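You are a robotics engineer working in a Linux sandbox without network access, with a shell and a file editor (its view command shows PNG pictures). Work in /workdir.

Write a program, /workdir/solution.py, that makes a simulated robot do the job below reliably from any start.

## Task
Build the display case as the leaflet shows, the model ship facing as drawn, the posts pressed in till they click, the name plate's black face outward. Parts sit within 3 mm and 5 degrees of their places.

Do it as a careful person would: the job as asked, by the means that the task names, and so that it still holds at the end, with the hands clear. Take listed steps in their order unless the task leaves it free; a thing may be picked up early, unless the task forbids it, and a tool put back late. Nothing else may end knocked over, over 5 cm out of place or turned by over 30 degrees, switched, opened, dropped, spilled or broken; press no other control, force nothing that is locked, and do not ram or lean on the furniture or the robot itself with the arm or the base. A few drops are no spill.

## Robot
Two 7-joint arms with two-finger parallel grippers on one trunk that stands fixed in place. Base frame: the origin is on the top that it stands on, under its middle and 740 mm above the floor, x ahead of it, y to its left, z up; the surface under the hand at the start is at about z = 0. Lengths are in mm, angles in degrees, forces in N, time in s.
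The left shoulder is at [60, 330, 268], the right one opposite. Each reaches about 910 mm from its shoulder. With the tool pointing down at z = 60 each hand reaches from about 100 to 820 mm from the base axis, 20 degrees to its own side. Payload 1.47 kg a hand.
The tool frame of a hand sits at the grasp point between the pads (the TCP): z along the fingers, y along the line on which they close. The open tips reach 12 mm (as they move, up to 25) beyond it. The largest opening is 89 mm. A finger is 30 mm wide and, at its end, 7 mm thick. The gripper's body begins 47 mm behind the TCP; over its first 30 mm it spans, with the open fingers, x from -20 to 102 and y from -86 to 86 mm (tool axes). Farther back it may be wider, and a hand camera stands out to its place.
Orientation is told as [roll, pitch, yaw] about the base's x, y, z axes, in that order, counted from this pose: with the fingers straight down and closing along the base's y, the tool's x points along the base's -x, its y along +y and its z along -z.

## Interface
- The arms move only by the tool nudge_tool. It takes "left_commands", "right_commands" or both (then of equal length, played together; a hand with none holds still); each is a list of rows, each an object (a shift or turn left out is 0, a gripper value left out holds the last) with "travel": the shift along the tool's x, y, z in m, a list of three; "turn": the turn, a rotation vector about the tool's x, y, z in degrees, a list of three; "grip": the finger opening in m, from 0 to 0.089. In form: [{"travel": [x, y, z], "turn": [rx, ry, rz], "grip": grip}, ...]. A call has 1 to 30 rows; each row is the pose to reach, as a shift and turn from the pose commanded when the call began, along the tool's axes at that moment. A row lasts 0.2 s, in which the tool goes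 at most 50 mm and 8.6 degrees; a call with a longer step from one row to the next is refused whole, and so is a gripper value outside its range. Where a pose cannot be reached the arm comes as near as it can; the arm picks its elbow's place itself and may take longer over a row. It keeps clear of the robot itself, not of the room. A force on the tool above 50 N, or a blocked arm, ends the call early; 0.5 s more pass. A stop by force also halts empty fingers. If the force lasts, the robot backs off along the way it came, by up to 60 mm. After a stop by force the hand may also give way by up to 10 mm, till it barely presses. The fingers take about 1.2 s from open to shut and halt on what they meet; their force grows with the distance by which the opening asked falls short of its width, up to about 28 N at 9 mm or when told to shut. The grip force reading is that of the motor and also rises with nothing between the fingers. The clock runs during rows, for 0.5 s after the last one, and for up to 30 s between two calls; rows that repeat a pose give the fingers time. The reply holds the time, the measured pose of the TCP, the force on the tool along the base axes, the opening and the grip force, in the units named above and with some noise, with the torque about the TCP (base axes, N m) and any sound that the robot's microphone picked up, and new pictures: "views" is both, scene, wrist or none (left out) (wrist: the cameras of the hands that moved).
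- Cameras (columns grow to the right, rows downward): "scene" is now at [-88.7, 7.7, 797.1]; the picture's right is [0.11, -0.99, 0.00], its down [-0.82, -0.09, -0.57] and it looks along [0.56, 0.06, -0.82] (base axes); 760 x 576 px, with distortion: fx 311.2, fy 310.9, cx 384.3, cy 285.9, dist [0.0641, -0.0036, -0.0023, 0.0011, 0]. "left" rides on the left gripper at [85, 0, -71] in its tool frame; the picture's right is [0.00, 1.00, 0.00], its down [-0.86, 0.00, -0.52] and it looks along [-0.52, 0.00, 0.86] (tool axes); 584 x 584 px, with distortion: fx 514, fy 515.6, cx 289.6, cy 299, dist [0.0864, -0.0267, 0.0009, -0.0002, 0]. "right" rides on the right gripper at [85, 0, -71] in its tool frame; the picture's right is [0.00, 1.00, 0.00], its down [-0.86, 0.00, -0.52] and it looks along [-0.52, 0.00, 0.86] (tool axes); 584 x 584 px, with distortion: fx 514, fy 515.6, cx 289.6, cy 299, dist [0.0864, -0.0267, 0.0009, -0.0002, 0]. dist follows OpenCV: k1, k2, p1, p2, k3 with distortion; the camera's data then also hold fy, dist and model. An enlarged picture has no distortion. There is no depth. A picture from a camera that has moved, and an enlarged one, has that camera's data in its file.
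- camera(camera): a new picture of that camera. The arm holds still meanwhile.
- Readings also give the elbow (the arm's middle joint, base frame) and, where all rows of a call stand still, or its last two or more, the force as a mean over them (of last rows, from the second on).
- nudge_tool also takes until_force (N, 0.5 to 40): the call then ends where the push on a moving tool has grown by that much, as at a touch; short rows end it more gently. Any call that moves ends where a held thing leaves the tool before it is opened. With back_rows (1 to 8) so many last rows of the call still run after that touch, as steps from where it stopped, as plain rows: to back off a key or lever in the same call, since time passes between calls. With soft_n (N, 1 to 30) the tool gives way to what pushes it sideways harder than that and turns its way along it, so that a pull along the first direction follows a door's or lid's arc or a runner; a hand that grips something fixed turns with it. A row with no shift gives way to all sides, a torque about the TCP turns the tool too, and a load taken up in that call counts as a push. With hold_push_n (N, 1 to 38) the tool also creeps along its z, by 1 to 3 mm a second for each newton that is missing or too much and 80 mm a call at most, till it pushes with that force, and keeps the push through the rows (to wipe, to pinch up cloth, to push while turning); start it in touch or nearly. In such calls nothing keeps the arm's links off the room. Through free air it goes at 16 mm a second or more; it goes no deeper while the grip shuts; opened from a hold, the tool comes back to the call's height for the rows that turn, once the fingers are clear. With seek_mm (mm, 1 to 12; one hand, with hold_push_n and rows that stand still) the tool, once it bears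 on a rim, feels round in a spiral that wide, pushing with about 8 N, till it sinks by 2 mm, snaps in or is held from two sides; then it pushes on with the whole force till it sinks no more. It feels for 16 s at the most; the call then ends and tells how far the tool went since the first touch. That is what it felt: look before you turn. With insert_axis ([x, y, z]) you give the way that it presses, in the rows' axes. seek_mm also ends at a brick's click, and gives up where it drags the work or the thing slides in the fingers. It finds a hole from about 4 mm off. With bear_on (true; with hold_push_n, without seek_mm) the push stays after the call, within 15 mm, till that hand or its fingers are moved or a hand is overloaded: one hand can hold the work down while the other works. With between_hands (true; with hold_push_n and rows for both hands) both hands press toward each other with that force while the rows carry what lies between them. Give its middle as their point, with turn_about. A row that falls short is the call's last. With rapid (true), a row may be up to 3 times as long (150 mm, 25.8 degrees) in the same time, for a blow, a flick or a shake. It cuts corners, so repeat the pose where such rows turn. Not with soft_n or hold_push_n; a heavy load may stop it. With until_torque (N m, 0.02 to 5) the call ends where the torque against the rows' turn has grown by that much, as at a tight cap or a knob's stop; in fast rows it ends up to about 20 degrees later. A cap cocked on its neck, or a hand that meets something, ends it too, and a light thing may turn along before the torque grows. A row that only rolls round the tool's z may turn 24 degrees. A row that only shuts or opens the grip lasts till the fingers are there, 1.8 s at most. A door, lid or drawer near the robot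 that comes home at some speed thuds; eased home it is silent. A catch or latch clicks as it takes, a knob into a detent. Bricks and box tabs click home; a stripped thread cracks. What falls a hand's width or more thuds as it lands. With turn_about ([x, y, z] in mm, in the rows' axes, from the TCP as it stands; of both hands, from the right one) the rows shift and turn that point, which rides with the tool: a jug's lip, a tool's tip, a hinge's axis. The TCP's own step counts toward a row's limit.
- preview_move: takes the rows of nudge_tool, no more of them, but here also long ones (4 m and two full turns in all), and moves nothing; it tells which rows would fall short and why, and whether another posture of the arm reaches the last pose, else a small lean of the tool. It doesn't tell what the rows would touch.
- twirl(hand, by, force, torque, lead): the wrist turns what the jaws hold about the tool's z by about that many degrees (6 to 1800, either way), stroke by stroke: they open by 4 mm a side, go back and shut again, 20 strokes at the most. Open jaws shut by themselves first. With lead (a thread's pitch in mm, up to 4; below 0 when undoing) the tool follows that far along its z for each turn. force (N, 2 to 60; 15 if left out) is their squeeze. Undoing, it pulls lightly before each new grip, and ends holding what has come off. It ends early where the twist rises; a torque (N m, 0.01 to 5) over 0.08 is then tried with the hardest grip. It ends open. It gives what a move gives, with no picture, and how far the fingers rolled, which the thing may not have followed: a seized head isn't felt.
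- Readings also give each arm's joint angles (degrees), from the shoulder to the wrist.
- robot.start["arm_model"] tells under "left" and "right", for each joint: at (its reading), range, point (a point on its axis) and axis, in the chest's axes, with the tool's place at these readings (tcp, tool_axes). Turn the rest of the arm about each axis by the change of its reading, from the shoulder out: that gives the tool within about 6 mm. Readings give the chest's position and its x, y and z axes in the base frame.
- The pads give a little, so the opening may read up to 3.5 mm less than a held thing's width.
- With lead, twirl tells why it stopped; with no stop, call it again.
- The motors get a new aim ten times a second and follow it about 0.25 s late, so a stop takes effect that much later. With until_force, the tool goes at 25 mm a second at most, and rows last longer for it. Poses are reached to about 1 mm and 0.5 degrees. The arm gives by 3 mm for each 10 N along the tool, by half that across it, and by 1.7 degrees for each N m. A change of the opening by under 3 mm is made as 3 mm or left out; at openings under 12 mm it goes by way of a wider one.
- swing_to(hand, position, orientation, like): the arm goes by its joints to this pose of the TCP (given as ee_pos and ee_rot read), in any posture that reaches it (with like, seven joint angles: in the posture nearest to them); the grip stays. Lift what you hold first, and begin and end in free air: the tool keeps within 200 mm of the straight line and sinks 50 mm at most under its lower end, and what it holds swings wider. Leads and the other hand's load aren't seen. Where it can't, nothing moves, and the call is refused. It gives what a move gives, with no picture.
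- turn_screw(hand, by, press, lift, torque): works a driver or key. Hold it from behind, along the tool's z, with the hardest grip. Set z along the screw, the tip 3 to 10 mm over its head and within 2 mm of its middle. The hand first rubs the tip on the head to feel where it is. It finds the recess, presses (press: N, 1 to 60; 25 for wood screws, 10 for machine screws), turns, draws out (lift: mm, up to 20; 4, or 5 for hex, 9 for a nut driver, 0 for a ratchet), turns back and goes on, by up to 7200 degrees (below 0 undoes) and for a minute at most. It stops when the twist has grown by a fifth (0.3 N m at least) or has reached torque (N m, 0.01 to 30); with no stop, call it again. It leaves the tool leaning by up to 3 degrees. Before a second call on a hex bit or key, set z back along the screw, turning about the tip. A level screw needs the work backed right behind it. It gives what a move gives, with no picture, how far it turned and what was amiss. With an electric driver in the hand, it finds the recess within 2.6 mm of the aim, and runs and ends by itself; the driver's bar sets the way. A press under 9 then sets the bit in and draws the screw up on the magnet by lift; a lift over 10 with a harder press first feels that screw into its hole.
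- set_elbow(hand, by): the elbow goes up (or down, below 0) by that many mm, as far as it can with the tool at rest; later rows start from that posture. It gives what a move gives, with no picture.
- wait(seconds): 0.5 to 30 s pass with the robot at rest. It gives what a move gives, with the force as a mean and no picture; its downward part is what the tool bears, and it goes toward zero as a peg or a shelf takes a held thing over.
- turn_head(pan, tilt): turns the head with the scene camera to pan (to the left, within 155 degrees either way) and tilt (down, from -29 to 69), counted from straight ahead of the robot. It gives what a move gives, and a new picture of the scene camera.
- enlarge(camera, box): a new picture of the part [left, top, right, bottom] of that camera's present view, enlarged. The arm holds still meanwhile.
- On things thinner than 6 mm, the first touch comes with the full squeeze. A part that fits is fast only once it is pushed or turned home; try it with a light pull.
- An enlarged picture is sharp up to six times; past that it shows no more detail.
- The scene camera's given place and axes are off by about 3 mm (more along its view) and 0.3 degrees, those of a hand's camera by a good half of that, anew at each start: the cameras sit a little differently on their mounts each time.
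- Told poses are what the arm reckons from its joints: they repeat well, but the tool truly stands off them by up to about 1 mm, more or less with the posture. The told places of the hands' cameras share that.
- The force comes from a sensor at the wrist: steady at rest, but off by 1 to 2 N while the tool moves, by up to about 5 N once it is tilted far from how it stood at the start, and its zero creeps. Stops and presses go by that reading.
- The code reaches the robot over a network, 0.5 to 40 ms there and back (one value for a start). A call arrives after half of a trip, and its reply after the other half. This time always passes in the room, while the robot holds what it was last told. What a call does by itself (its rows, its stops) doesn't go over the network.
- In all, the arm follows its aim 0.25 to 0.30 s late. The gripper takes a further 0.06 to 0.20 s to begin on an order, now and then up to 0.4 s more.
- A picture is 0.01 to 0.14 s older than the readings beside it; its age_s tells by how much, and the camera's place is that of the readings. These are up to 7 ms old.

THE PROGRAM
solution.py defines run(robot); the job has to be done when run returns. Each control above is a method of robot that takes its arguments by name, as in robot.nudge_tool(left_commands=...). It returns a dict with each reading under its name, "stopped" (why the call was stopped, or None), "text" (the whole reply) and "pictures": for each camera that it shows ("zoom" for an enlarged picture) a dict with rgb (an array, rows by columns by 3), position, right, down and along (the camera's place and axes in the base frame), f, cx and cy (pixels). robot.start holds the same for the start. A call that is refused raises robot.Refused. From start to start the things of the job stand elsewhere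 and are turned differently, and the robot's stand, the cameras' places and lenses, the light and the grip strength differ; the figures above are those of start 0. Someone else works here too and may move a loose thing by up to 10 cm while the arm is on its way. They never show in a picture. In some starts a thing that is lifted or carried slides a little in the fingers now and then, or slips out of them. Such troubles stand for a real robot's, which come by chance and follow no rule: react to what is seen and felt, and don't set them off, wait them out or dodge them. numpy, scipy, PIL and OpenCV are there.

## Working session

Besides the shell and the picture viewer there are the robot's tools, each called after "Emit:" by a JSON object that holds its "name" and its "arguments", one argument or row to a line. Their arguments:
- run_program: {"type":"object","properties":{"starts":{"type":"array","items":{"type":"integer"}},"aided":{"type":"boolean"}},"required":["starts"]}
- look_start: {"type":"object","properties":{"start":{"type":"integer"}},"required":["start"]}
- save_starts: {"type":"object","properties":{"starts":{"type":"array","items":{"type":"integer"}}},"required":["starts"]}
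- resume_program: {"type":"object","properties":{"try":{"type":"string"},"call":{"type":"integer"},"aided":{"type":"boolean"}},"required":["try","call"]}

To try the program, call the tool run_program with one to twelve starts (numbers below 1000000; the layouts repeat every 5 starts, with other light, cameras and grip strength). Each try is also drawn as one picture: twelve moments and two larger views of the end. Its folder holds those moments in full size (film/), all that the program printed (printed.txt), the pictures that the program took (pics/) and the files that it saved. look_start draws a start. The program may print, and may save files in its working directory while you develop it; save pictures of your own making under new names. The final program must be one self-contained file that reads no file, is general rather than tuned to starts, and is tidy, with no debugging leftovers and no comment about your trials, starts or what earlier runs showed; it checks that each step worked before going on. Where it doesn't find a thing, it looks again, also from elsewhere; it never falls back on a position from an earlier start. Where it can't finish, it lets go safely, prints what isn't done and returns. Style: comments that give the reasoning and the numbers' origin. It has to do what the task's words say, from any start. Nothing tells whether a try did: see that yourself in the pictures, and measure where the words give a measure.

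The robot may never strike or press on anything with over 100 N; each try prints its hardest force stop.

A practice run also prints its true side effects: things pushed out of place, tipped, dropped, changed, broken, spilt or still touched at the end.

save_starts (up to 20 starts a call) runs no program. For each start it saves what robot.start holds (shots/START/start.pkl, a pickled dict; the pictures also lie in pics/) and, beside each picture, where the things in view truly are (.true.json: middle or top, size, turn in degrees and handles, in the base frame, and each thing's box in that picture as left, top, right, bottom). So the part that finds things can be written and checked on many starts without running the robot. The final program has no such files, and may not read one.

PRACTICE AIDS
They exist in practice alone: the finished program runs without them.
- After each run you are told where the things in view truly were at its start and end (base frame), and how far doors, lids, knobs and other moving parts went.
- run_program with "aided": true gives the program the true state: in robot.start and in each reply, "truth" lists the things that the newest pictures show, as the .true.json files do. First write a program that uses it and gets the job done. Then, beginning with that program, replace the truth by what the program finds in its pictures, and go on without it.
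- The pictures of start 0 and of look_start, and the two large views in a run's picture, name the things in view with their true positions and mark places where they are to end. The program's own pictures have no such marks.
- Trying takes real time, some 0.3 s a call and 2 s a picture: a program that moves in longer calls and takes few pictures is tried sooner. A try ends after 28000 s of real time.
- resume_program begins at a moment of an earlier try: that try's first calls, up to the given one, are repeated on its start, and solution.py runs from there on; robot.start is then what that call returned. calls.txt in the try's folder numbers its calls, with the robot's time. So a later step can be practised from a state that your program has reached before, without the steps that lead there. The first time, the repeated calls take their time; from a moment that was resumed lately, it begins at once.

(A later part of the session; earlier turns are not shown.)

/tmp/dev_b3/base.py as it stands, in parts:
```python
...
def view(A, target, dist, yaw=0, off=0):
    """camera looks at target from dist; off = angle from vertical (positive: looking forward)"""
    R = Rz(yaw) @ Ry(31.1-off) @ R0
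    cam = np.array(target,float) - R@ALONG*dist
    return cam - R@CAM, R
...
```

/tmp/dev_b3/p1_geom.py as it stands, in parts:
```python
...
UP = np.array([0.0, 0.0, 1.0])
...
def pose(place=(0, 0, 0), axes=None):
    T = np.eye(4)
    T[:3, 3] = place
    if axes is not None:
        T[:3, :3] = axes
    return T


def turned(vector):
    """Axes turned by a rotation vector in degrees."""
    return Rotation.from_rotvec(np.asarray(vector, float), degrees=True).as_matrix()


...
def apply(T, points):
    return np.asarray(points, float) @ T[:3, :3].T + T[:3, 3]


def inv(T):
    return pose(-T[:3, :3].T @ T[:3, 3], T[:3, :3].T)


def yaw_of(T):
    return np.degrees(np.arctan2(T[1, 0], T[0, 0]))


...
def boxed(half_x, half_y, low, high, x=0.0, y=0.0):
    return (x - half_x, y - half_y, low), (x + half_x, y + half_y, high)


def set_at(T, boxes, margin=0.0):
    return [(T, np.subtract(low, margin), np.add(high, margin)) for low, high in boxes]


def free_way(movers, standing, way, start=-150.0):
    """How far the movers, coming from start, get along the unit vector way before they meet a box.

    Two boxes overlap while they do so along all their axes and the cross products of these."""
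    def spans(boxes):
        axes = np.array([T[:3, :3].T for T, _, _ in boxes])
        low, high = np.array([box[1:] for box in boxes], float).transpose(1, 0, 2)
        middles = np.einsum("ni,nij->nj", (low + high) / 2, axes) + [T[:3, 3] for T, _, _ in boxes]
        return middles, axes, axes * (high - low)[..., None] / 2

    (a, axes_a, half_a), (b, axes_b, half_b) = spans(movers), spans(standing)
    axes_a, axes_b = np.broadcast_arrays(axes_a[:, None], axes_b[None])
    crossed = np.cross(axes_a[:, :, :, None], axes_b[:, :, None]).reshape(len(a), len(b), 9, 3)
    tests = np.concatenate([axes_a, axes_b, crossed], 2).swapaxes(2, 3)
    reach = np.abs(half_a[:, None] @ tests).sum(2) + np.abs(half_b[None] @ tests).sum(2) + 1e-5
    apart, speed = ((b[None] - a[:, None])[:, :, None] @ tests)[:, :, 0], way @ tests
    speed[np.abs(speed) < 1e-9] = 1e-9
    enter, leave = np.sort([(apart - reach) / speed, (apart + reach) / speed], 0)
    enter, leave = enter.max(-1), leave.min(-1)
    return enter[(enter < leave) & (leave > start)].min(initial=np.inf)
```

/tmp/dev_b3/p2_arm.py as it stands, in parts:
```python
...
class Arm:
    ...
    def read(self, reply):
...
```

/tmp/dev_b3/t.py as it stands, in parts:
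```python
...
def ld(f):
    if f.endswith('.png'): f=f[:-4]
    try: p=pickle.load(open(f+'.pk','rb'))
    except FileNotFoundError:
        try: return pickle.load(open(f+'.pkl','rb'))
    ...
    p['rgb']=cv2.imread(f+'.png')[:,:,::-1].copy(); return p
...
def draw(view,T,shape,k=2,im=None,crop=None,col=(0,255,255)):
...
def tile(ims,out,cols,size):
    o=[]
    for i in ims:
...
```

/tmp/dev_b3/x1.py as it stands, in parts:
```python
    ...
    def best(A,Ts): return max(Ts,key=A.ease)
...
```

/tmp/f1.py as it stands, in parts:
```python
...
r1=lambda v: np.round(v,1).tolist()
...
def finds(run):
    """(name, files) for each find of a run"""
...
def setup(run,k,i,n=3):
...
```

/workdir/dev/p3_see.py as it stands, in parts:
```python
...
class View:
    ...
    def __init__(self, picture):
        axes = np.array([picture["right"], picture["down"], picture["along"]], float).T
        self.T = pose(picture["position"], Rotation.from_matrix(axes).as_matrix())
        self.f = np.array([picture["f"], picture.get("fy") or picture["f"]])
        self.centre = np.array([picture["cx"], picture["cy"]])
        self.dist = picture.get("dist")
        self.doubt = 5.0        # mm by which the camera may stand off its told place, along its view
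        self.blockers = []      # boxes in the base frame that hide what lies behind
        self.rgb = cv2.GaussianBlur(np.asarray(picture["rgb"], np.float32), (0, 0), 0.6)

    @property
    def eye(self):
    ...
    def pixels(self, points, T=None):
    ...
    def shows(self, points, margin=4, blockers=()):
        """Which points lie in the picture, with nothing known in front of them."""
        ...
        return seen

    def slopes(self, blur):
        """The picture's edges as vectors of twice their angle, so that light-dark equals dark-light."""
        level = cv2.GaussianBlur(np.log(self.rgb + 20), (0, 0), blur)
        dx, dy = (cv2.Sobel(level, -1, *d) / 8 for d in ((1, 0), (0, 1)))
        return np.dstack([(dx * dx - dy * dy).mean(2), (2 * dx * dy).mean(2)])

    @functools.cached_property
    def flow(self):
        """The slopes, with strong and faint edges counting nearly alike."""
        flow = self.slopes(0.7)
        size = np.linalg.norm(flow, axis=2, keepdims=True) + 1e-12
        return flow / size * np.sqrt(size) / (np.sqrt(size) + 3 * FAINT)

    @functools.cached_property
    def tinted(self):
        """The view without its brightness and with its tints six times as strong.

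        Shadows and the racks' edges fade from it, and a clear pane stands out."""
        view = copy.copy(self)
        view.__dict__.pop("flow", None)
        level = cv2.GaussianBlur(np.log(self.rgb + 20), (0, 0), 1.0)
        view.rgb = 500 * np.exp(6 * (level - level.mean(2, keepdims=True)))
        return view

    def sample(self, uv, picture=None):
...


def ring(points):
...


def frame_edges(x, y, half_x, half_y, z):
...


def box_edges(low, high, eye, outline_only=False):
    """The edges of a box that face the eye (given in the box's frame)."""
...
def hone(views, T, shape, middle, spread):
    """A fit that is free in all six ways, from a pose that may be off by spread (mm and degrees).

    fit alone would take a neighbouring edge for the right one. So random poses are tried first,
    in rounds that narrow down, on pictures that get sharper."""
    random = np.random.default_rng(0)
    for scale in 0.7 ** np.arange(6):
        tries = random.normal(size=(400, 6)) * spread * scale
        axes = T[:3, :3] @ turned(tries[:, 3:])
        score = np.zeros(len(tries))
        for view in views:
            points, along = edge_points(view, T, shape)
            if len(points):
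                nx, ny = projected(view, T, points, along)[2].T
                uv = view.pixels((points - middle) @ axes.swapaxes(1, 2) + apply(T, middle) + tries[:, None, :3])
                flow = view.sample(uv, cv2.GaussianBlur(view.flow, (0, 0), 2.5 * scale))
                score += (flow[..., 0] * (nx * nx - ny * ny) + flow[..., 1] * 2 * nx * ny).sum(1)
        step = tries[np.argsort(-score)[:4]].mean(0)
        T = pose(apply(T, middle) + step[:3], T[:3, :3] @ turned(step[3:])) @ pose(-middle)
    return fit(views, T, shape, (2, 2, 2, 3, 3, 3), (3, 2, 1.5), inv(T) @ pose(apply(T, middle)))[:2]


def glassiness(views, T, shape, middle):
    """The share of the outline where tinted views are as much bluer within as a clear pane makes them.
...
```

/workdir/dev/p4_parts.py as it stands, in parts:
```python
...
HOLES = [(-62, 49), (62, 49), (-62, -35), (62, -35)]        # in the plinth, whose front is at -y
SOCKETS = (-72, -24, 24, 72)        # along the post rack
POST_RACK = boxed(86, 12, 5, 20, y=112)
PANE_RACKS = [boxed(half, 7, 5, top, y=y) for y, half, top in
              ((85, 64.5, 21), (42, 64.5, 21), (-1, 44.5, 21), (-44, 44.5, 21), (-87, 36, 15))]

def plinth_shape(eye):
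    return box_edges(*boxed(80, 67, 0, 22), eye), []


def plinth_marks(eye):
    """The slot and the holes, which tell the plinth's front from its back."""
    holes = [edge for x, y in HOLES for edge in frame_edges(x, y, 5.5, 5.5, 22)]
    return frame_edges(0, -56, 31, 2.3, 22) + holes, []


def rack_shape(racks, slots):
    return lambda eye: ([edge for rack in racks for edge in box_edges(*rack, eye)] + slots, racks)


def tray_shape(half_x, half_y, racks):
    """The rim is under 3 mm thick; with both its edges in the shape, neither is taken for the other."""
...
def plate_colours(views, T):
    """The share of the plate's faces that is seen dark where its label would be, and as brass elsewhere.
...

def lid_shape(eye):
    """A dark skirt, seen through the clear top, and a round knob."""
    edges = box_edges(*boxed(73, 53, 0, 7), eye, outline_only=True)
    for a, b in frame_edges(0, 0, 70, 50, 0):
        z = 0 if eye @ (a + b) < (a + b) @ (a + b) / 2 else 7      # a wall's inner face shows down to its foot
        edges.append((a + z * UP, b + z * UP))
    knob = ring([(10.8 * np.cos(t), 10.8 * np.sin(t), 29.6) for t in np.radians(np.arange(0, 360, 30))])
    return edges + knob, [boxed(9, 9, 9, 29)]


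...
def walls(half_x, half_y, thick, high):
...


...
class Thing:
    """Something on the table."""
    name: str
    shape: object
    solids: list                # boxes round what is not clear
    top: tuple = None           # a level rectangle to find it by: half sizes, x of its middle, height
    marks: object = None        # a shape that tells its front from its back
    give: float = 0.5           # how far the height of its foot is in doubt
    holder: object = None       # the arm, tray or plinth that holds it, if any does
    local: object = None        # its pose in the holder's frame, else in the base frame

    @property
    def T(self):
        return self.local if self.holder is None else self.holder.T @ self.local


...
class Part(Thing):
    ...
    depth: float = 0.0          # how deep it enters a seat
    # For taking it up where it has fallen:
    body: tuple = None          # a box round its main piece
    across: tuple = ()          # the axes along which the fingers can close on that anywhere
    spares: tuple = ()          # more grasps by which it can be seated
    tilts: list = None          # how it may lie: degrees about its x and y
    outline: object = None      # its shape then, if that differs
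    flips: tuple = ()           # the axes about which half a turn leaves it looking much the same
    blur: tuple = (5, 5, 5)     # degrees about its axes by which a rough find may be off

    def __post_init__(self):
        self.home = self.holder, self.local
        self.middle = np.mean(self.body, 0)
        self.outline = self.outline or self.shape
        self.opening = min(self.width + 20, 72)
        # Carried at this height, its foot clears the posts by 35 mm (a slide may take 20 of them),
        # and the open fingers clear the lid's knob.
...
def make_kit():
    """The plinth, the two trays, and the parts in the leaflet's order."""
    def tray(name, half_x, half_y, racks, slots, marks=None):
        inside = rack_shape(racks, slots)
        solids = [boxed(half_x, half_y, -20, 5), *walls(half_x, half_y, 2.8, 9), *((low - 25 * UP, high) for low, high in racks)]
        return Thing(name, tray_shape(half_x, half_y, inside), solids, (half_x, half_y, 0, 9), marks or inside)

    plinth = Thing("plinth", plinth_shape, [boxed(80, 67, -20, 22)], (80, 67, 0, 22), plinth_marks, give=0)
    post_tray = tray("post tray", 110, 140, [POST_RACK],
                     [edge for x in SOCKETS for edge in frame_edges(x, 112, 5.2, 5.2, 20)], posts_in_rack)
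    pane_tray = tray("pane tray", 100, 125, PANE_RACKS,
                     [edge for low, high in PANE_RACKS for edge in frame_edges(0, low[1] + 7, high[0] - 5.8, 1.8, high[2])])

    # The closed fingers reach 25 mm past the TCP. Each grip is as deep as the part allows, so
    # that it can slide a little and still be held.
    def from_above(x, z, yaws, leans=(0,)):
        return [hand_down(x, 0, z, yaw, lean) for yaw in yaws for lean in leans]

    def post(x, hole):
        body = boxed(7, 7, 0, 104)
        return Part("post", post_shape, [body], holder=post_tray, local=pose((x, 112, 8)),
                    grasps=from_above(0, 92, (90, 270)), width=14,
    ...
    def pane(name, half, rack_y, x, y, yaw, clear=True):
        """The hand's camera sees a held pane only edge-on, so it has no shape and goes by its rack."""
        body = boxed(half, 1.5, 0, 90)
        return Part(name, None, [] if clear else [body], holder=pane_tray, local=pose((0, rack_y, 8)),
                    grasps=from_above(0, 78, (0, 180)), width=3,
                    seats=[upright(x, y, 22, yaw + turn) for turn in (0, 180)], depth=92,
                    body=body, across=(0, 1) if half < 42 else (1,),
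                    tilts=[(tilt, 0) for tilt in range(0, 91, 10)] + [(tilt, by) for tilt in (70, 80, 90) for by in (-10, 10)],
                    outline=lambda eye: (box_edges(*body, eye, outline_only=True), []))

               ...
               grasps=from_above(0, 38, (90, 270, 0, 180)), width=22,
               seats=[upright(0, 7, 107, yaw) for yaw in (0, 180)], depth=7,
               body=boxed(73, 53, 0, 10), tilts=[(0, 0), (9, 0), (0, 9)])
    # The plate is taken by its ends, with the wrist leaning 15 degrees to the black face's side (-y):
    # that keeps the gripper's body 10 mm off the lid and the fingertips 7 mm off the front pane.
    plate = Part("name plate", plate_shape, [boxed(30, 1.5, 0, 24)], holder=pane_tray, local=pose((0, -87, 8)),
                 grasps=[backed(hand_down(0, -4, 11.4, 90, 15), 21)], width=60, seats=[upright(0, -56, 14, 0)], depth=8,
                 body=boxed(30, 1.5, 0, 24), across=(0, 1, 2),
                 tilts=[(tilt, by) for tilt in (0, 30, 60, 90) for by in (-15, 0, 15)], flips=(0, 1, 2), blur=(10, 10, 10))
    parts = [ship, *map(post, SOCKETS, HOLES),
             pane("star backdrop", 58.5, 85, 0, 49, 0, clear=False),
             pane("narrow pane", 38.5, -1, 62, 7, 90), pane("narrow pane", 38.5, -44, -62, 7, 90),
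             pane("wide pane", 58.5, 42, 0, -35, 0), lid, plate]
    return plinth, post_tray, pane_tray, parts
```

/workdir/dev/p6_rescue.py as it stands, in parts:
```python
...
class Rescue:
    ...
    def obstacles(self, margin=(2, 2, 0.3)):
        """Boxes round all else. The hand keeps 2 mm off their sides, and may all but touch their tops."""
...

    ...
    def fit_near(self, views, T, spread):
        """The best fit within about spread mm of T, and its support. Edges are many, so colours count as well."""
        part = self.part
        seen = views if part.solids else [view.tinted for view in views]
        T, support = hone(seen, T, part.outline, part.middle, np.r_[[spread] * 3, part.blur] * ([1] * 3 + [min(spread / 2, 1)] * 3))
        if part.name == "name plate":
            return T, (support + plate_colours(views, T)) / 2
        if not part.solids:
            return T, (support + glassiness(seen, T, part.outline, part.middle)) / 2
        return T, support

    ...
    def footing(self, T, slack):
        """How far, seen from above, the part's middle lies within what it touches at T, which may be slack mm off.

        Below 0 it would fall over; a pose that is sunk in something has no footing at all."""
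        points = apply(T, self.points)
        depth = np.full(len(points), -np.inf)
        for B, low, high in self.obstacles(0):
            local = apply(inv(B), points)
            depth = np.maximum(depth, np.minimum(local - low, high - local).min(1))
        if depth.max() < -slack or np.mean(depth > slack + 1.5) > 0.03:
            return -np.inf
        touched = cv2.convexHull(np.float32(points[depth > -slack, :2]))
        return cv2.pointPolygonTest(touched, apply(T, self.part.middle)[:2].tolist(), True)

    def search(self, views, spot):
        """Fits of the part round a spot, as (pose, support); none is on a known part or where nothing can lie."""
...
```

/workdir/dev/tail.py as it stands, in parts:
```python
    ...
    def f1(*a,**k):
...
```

View /tmp/a.png

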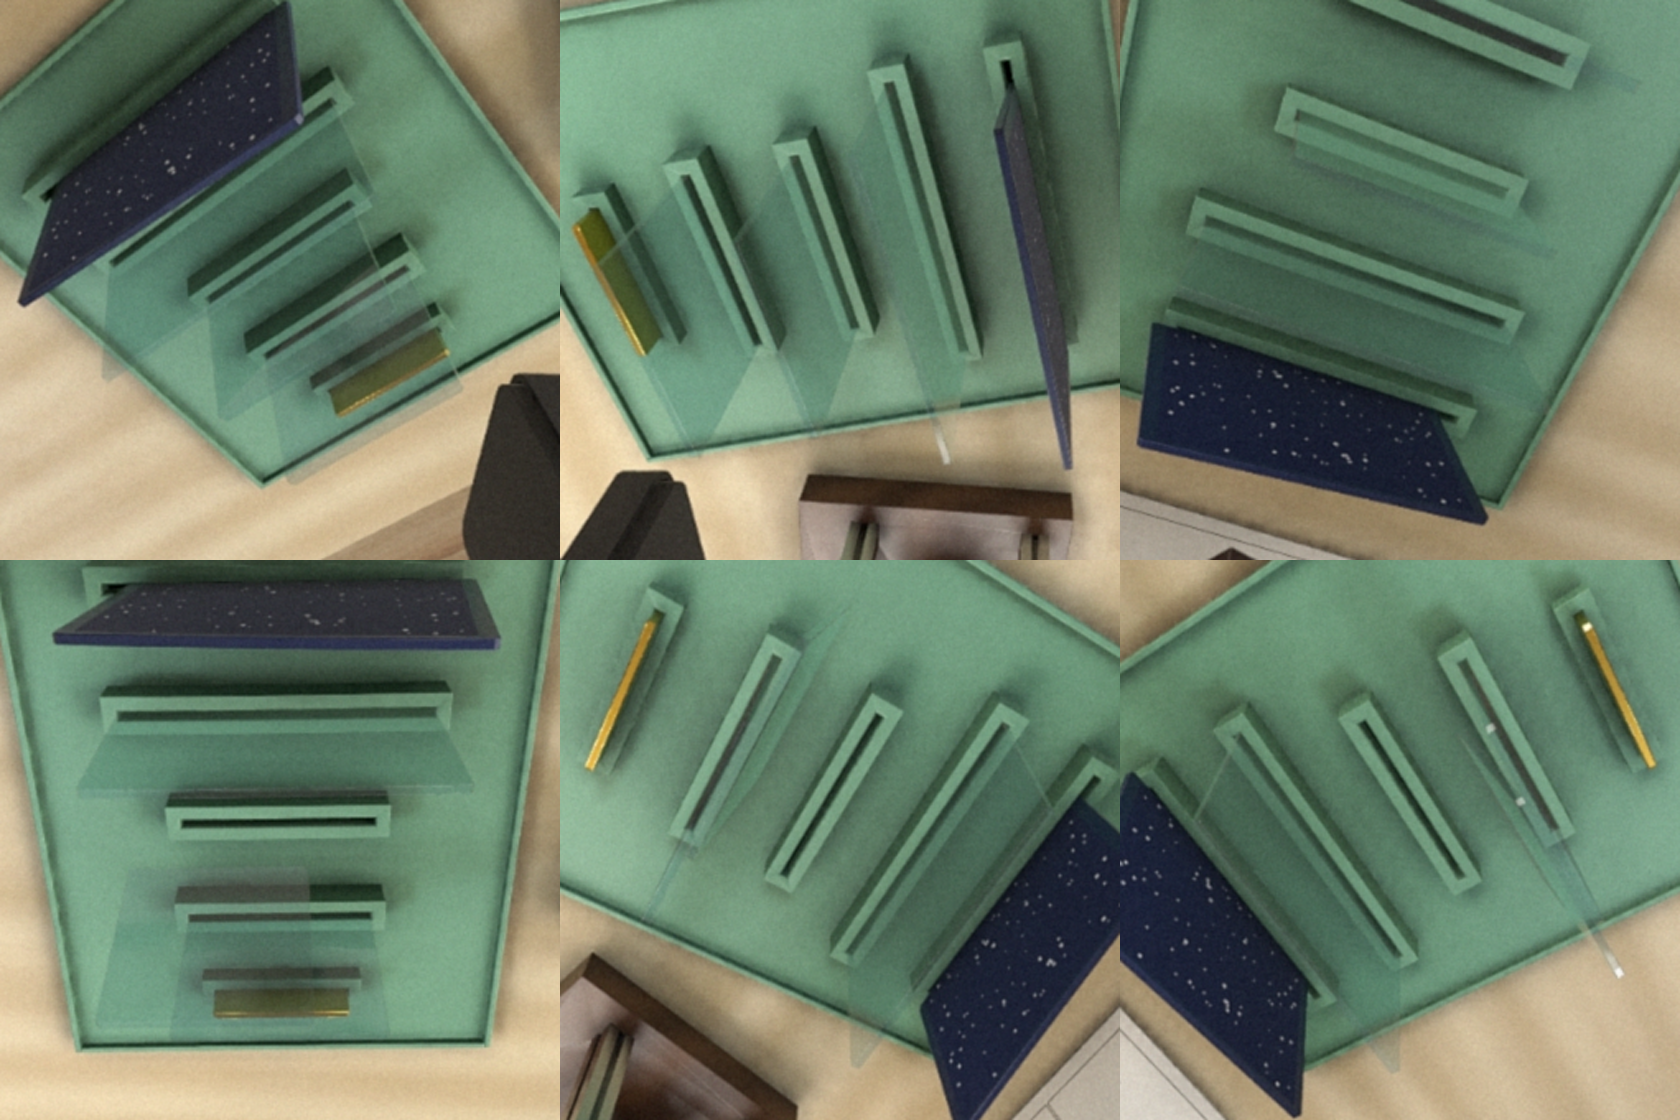

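```bash
cd /workdir; python3 - <<'E'
def rep(a,b):
    global s
    assert s.count(a)==1,(s.count(a),a); s=s.replace(a,b)
p='dev/p4_parts.py'; s=open(p).read()
rep('''def lid_shape(eye):''','''def night_sky(views, T):
    """The share of the backdrop's face that is seen dark blue. Nothing else in the kit has more blue than green."""
    points = apply(T, [(x, 0, z) for x in range(-54, 55, 6) for z in range(4, 87, 6)])
    colours = np.concatenate([view.sample(view.pixels(points))[view.shows(points)] for view in views])
    return np.sum(colours[:, 2] > 1.1 * colours[:, 1]) / (len(colours) + 1)


def lid_shape(eye):''')
rep('''    give: float = 0.5           # how far''','''    slots: tuple = ()           # boxes in which a part may stand
    give: float = 0.5           # how far''')
rep('''    blur: tuple = (5, 5, 5)     # degrees''','''    colours: object = None      # tells from views how well its colours agree with a pose
    blur: tuple = (5, 5, 5)     # degrees''')
a=s.index("    def tray(name"); b=s.index("    # The closed fingers reach")
s=s[:a]+'''    def tray(name, half_x, half_y, racks, slots, marks=None):
        inside = rack_shape(racks, slots)
        solids = [boxed(half_x, half_y, -20, 5), *walls(half_x, half_y, 2.8, 9)]
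        solids += [(low - 25 * UP, high) for low, high in racks]
        return Thing(name, tray_shape(half_x, half_y, inside), solids, (half_x, half_y, 0, 9), marks or inside, slots)

    plinth = Thing("plinth", plinth_shape, [boxed(80, 67, -20, 22)], (80, 67, 0, 22), plinth_marks, PLINTH_SLOTS, give=0)
    post_tray = tray("post tray", 110, 140, [POST_RACK], [boxed(5.2, 5.2, 8, 20, x, 112) for x in SOCKETS], posts_in_rack)
    pane_tray = tray("pane tray", 100, 125, PANE_RACKS,
                     [boxed(high[0] - 5.8, 1.8, 8, high[2], y=high[1] - 7) for _, high in PANE_RACKS])

'''+s[b:]
rep('''SOCKETS = (-72''','''PLINTH_SLOTS = [boxed(31, 2.3, 14, 22, y=-56), *(boxed(5.5, 5.5, 10, 22, x, y) for x, y in HOLES)]
SOCKETS = (-72''')
rep('''    holes = [edge for x, y in HOLES for edge in frame_edges(x, y, 5.5, 5.5, 22)]
    return frame_edges(0, -56, 31, 2.3, 22) + holes, []
''','''    return mouths(PLINTH_SLOTS), []
''')
rep('''def plinth_shape(eye):''','''def mouths(slots):
    return [edge for (x0, y0, _), (x1, y1, z) in slots for edge in ring([(x0, y0, z), (x1, y0, z), (x1, y1, z), (x0, y1, z)])]


def plinth_shape(eye):''')
rep("for edge in box_edges(*rack, eye)] + slots, racks)","for edge in box_edges(*rack, eye)] + mouths(slots), racks)")
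rep('''                    tilts=[(tilt, 0) for tilt in range(0, 91, 10)] + [(tilt, by) for tilt in (70, 80, 90) for by in (-10, 10)],
                    outline=lambda eye: (box_edges(*body, eye, outline_only=True), []))''','''                    tilts=[(tilt, 0) for tilt in range(0, 91, 10)] + [(0, 8), *itertools.product((70, 80, 90), (-10, 10))],
                    outline=lambda eye: (box_edges(*body, eye, outline_only=True), []), colours=None if clear else night_sky)''')
rep("flips=(0, 1, 2), blur=(10, 10, 10))","flips=(0, 1, 2),\n                 colours=plate_colours, blur=(10, 10, 10))")
open(p,'w').write(s)
p='dev/p6_rescue.py'; s=open(p).read()
rep('''        if part.name == "name plate":
            return T, (support + plate_colours(views, T)) / 2
''','''        if part.colours:
            return T, (support + part.colours(views, T)) / 2
''')
rep('''        depth = np.full(len(points), -np.inf)
        for B, low, high in self.obstacles(0):
            local = apply(inv(B), points)
            depth = np.maximum(depth, np.minimum(local - low, high - local).min(1))
''','''        slots = [box for stand in self.job.stands for box in set_at(stand.T, stand.slots)]
        depth = np.minimum(depth_in(self.obstacles(0), points), -depth_in(slots, points))
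''')
open(p,'w').write(s)
p='dev/p1_geom.py'; s=open(p).read()
rep('''def free_way(''','''def depth_in(boxes, points):
    """How deep each point lies in any of the boxes; below 0, how far outside them all."""
    places = ((apply(inv(T), points), low, high) for T, low, high in boxes)
    return np.max([np.minimum(local - low, high - local).min(1) for local, low, high in places], axis=0)


def free_way(''')
open(p,'w').write(s)
E
dev/mk; cat > /tmp/g1.py <<'E'
__name__='x'; exec(open('/tmp/f1.py').read())
run,k,i=sys.argv[1],int(sys.argv[2]),int(sys.argv[3])
R,vs,spot,tr,fs=setup(run,k,i); t0=time.time(); part=R.part
err=lambda T: min(np.linalg.norm(apply(T,R.part.middle)-c) for c,_ in tr) if tr else -1
h0=hunt
def hunt(*a,**k):
    r=h0(*a,**k); print('rough near truth:',[(j,round(err(T)),round(R.footing(T,5),1)) for j,T in enumerate(r) if err(T)<12]); return r
F=sorted(R.search(vs,spot),key=lambda f:-f[1])
print(run,tr,' '.join('%.2f/%.0f'%(s,err(T)) for T,s in F[:6]),'%.0fs'%(time.time()-t0),flush=True)
if part.colours: print([round(part.colours(vs,T),2) for T,s in F[:6]])
E
export OMP_NUM_THREADS=1; python3 /tmp/g1.py 028_start2 0 5 & python3 /tmp/g1.py 028_start2 1 6; wait
```

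```text
rough near truth: [(2, 1, 1.5), (12, 9, 1.5), (39, 11, -2.9), (43, 10, -2.9), (100, 12, -2.9)]
028_start2 {((350.0, -97.0, 60.0), 7)} 0.64/1 0.63/1 0.28/75 0.26/71 0.25/69 0.24/66 36s
[np.float64(0.69), np.float64(0.7), np.float64(0.12), np.float64(0.22), np.float64(0.15), np.float64(0.22)]
rough near truth: [(25, 4, 9.3), (42, 7, 3.5), (89, 8, 9.3)]
028_start2 {((481.0, -101.0, 53.0), 3), ((472.0, -127.0, 50.0), 10)} 0.31/133 0.29/122 0.27/124 0.24/61 0.22/77 0.19/131 35s
```

```bash
cd /workdir; cat > /tmp/g2.py <<'E'
__name__='x'; exec(open('/tmp/f1.py').read())
ims=[]
for run,k,i in (('028_start2',1,6),('021_start3',1,6),('025_start2',1,6)):
    F=[(j,n) for j,(n,fs) in enumerate(finds(run)) if n=='narrow pane']; k=F[0][0]
    R,vs,spot,tr,fs=setup(run,k,i); part=R.part; print(run,tr,spot)
    c,tilt=max(tr,key=lambda t:t[1]); yaw=yaw_of(B.pane_tray.T); best=[]
    for s in (1,-1):
        T=pose(c,turned((0,0,yaw))@turned((s*tilt,0,0)))@pose(-part.middle)
        seen=[v.tinted for v in vs]
        T1,sup=hone(seen,T,part.outline,part.middle,np.r_[1,1,1,2,2,2]); g=glassiness(seen,T1,part.outline,part.middle)
        best.append((sup+g,T1,sup,g,T))
    _,T1,sup,g,T=max(best,key=lambda b:b[0]); print(' sup %.2f glass %.2f'%(sup,g),r1(apply(T1,part.middle)),r1(T1[:3,2]*10),'footing',R.footing(T1,3),R.footing(T,3),[round(glassiness([v],T1,part.outline,part.middle),2) for v in seen])
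    for v in seen:
        u=v.pixels(np.array(c)).astype(int); x,y=np.clip(u-120,0,584-240); v2=copy.copy(v); lv=np.log(v.rgb)@(-1,0,1); m=np.median(lv[y:y+240,x:x+240])
        im=cv2.resize(np.dstack([np.clip((lv-m)*150+100,0,255).astype(np.uint8)]*3),None,fx=2,fy=2)
        ims.append(draw(v,T1,part.outline,im=im)[2*y:2*y+480,2*x:2*x+480])
tile(ims,'/tmp/a.png',3,(480,480))
E
python3 /tmp/g2.py
```

```text
028_start2 {((481.0, -101.0, 53.0), 3), ((472.0, -127.0, 50.0), 10)} [434.14 -99.4    0.  ]
 sup 0.41 glass 0.32 [470.9, -126.7, 48.3] [1.2, 0.1, 9.9] footing 7.11284949302099 9.291389290121886 [np.float64(0.37), np.float64(0.22), np.float64(0.33)]
021_start3 {((491.0, -211.0, 59.0), 11), ((395.0, 97.0, 67.0), 0)} [394.46  96.48   0.  ]
 sup 0.34 glass 0.83 [490.9, -211.7, 58.4] [0.5, -1.5, 9.9] footing 1.00980156300429 -5.620663934010687 [np.float64(0.77), np.float64(0.85), np.float64(0.86)]
025_start2 {((479.0, -101.0, 53.0), 0), ((401.0, -92.0, 49.0), 12)} [430.35 -93.07   0.  ]
 sup 0.29 glass 0.59 [400.8, -92.0, 49.8] [-2.0, -0.0, 9.8] footing 10.268134416242678 10.823261901002605 [np.float64(0.6), np.float64(0.62), np.float64(0.54)]
```

View /tmp/a.png

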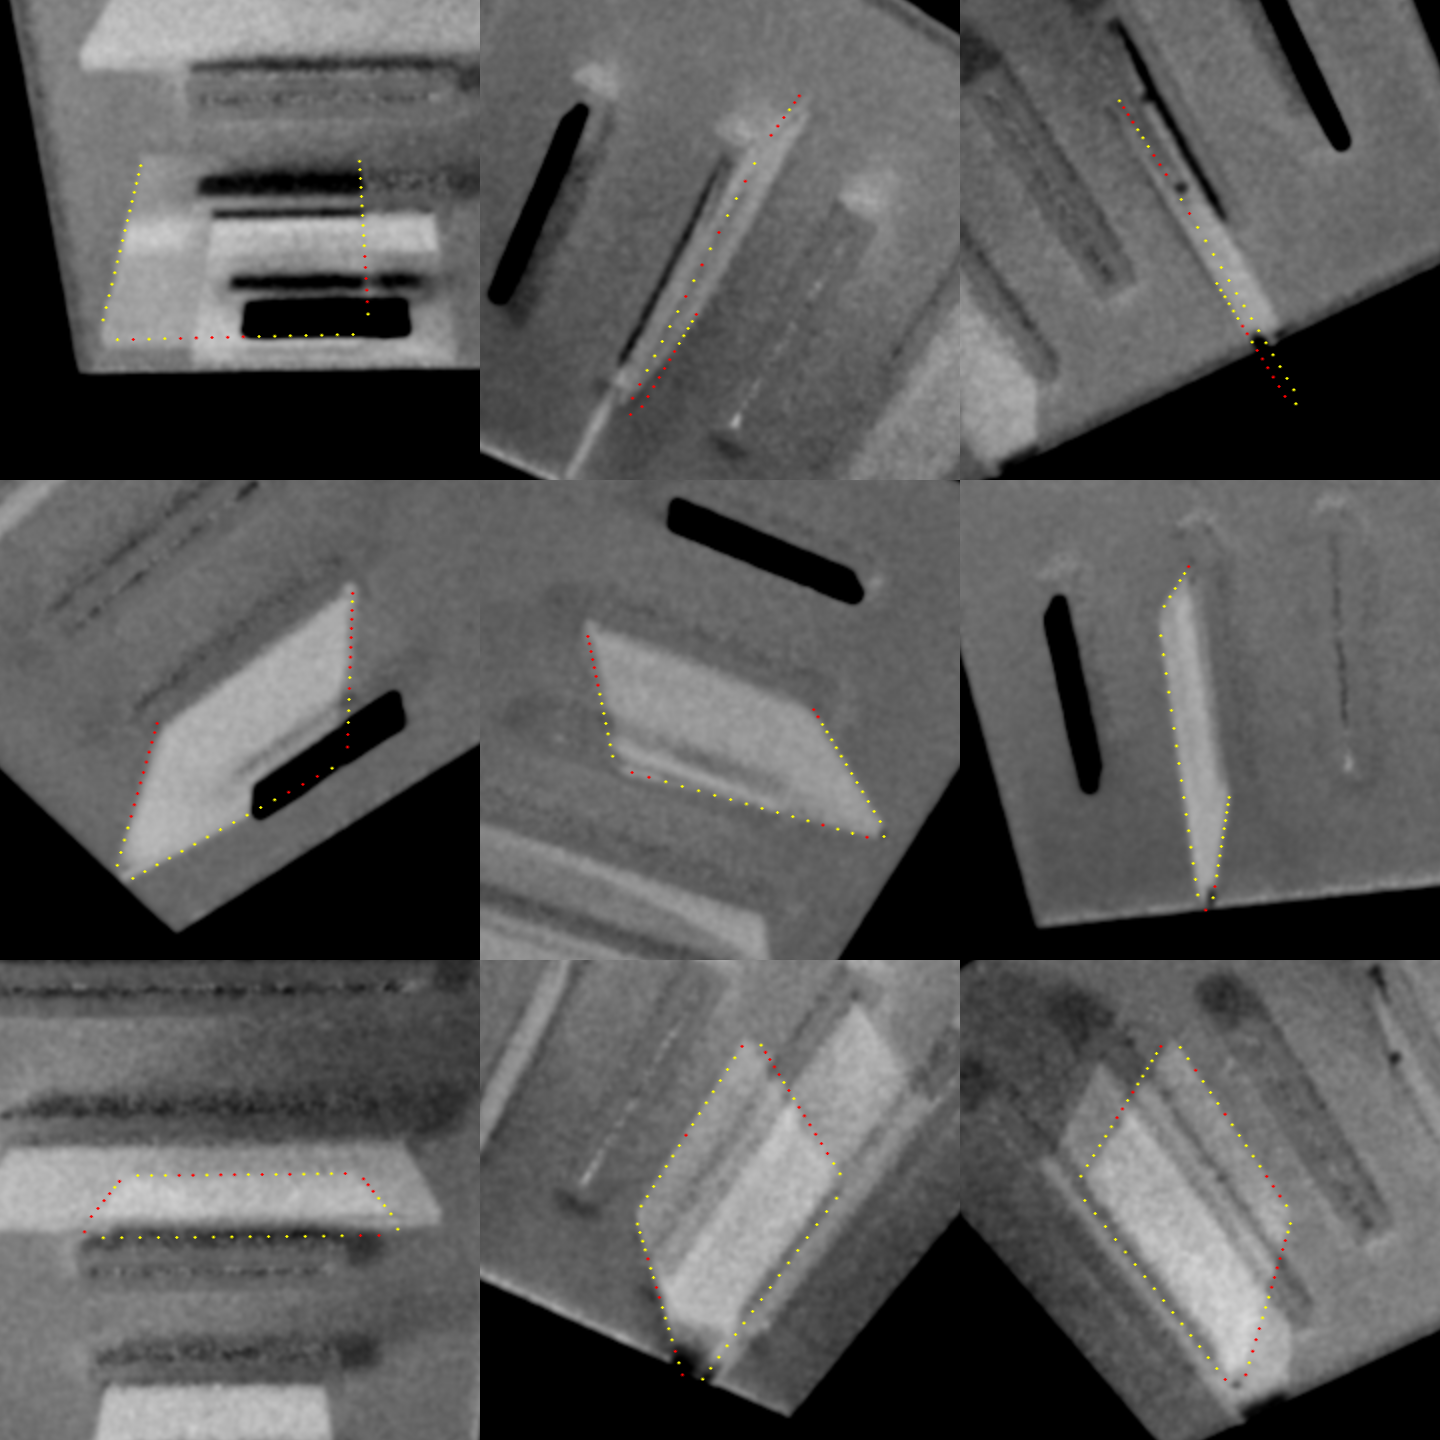

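```bash
cd /workdir; python3 - <<'E'
def rep(a,b):
    global s
    assert s.count(a)==1,(s.count(a),a); s=s.replace(a,b)
p='dev/p3_see.py'; s=open(p).read()
rep('''    @functools.cached_property
    def tinted(self):''','''    def blurred_flow(self, blur):
        if blur not in self.flows:
            self.flows[blur] = cv2.GaussianBlur(self.flow, (0, 0), blur)
        return self.flows[blur]

    @functools.cached_property
    def tinted(self):''')
rep('''        view.__dict__.pop("flow", None)
''','''        view.__dict__.pop("flow", None)
        view.flows = {}
''')
rep('''        self.rgb = cv2.GaussianBlur(np.asarray(picture["rgb"], np.float32), (0, 0), 0.6)
''','''        self.rgb = cv2.GaussianBlur(np.asarray(picture["rgb"], np.float32), (0, 0), 0.6)
        self.flows = {}
''')
rep("cv2.GaussianBlur(view.flow, (0, 0), 2.5 * scale))","view.blurred_flow(2.5 * scale))")
open(p,'w').write(s)
E
cat > /tmp/g3.py <<'E'
__name__='x'; exec(open('/tmp/f1.py').read())
cases=[]
for run in sorted(d.split('/')[-1] for d in glob.glob('/workdir/runs/02[1258]_*')):
    prev=None
    for j,(name,fs) in enumerate(finds(run)):
        if name!=prev and len(fs)>=3 and 'pane' in name: cases.append((run,j,name))
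        prev=name
def index(run,j,name):
    p=ld(finds(run)[j][1][0]); W=p['world']
    idx=[int(n[len(name):])-3 for n in W if re.fullmatch(re.escape(name)+r'\d+',n)]
    return min(idx,key=lambda i:-W[name+str(i+3)][2,3]*(np.linalg.norm(W[name+str(i+3)][:2,3]-W['plinth0'][:2,3])>90))
def prep(run,j,name):
    R,vs,spot,tr,fs=setup(run,j,index(run,j,name))
    oth=[apply(t.T,t.middle) for t in B.parts if t.name==name and t is not R.part]
    tr=[t for t in tr if all(np.linalg.norm(np.array(t[0])-o)>5 for o in oth)]
    return R,vs,spot,tr
if __name__=='x' and len(sys.argv)>1 and sys.argv[1] in '01':
  out={}
  for c in cases[int(sys.argv[1])::2]:
    R,vs,spot,tr=prep(*c); part=R.part; rough=[]
    h0=hunt
    R.refit=lambda v,T:(T,0)
    def hunt(*a,**k):
        r=h0(*a,**k); rough.extend(r); return r
    t0=time.time(); R.search(vs,spot); hunt=h0; out[c]=rough
    err=lambda T: min([np.linalg.norm(apply(T,R.part.middle)-c) for c,_ in tr]+[999])
    ok=[T for T in rough if R.footing(T,5)>-5]
    print(c,tr,len(ok),[(j,round(err(T))) for j,T in enumerate(ok) if err(T)<9],'%.0fs'%(time.time()-t0),flush=True)
  pickle.dump(out,open('/tmp/rough%s.pk'%sys.argv[1],'wb'))
E
export OMP_NUM_THREADS=1; python3 /tmp/g3.py 0 & python3 /tmp/g3.py 1; wait
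```

```text
('021_start3', 2, 'narrow pane') [((491.0, -211.0, 59.0), 11)] 75 [(1, 3), (39, 9)] 43s
('021_start0', 2, 'narrow pane') [((578.0, -210.0, 10.0), 100)] 91 [(0, 1), (1, 8)] 43s
('022_start1', 2, 'wide pane') [((189.0, 36.0, 23.0), 90)] 68 [(0, 3), (35, 8)] 46s
('022_start1', 1, 'narrow pane') [((262.0, 3.0, 29.0), 60)] 86 [(0, 4), (10, 7), (11, 9)] 46s
('022_start4', 2, 'narrow pane') [((465.0, -219.0, 60.0), 28)] 100 [(12, 6), (63, 7)] 41s
('022_start2', 1, 'narrow pane') [((403.0, -105.0, 50.0), 10)] 108 [(4, 1)] 42s
('022_start5', 2, 'wide pane') [((397.0, -216.0, 66.0), 0)] 72 [(10, 4), (32, 9), (64, 7)] 40s
('022_start5', 1, 'narrow pane') [((474.0, -217.0, 48.0), 19)] 99 [(0, 3), (38, 8)] 39s
('025_start1', 1, 'narrow pane') [((259.0, -2.0, 29.0), 60)] 85 [(0, 4), (13, 7), (17, 8)] 34s
('025_start1', 2, 'wide pane') [((286.0, 11.0, 23.0), 90)] 66 [(0, 2), (1, 8), (48, 8)] 36s
('025_start2', 1, 'narrow pane') [((401.0, -92.0, 49.0), 12)] 110 [(4, 7)] 33s
('025_start2', 2, 'wide pane') [((387.0, -102.0, 53.0), 0)] 70 [(22, 2), (35, 7)] 33s
('025_start5', 1, 'narrow pane') [((480.0, -215.0, 50.0), 8)] 106 [(0, 5), (8, 5)] 32s
('028_start0', 1, 'narrow pane') [((446.0, -214.0, 53.0), 2)] 106 [(8, 8), (93, 5)] 32s
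('028_start1', 1, 'narrow pane') [((365.0, -66.0, 19.0), 113)] 67 [(0, 4), (10, 9)] 33s
('028_start0', 2, 'wide pane') [((402.0, -216.0, 53.0), 0)] 79 [(47, 8), (76, 6)] 34s
('028_start2', 1, 'narrow pane') [((472.0, -127.0, 50.0), 10)] 90 [(20, 4), (32, 7)] 29s
('028_start1', 2, 'wide pane') [((171.0, 65.0, 16.0), 108)] 70 [(0, 2), (1, 9)] 30s
('028_start3', 1, 'narrow pane') [((446.0, -207.0, 53.0), 0)] 95 [(0, 4), (7, 6)] 30s
('028_start2', 4, 'wide pane') [((400.0, -103.0, 53.0), 0)] 66 [(37, 2)] 31s
('028_start3', 2, 'wide pane') [((329.0, -191.0, 15.0), 107)] 59 [(0, 3), (1, 6), (5, 9)] 32s
```

```bash
cd /workdir; wc -l dev/p*.py; cat dev/mk; ls runs | tail -5
```

```text
  138 dev/p1_geom.py
  242 dev/p2_arm.py
  373 dev/p3_see.py
  261 dev/p4_parts.py
  445 dev/p5_job.py
  456 dev/p6_rescue.py
 1915 total
#!/bin/bash
# dev/mk [final]
cd /workdir/dev
if [ "$1" = final ]; then cat p0_doc.py p1_geom.py p2_arm.py p3_see.py p4_parts.py p5_job.py p6_rescue.py > ../solution.py
else cat p1_geom.py p2_arm.py p3_see.py p4_parts.py p5_job.py p6_rescue.py log.py tail.py > ../solution.py; fi
cd ..; python3 -c "import solution"; python3 -m pyflakes solution.py 2>/dev/null; rm -rf __pycache__
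027_start47
028_start0
028_start1
028_start2
028_start3
```

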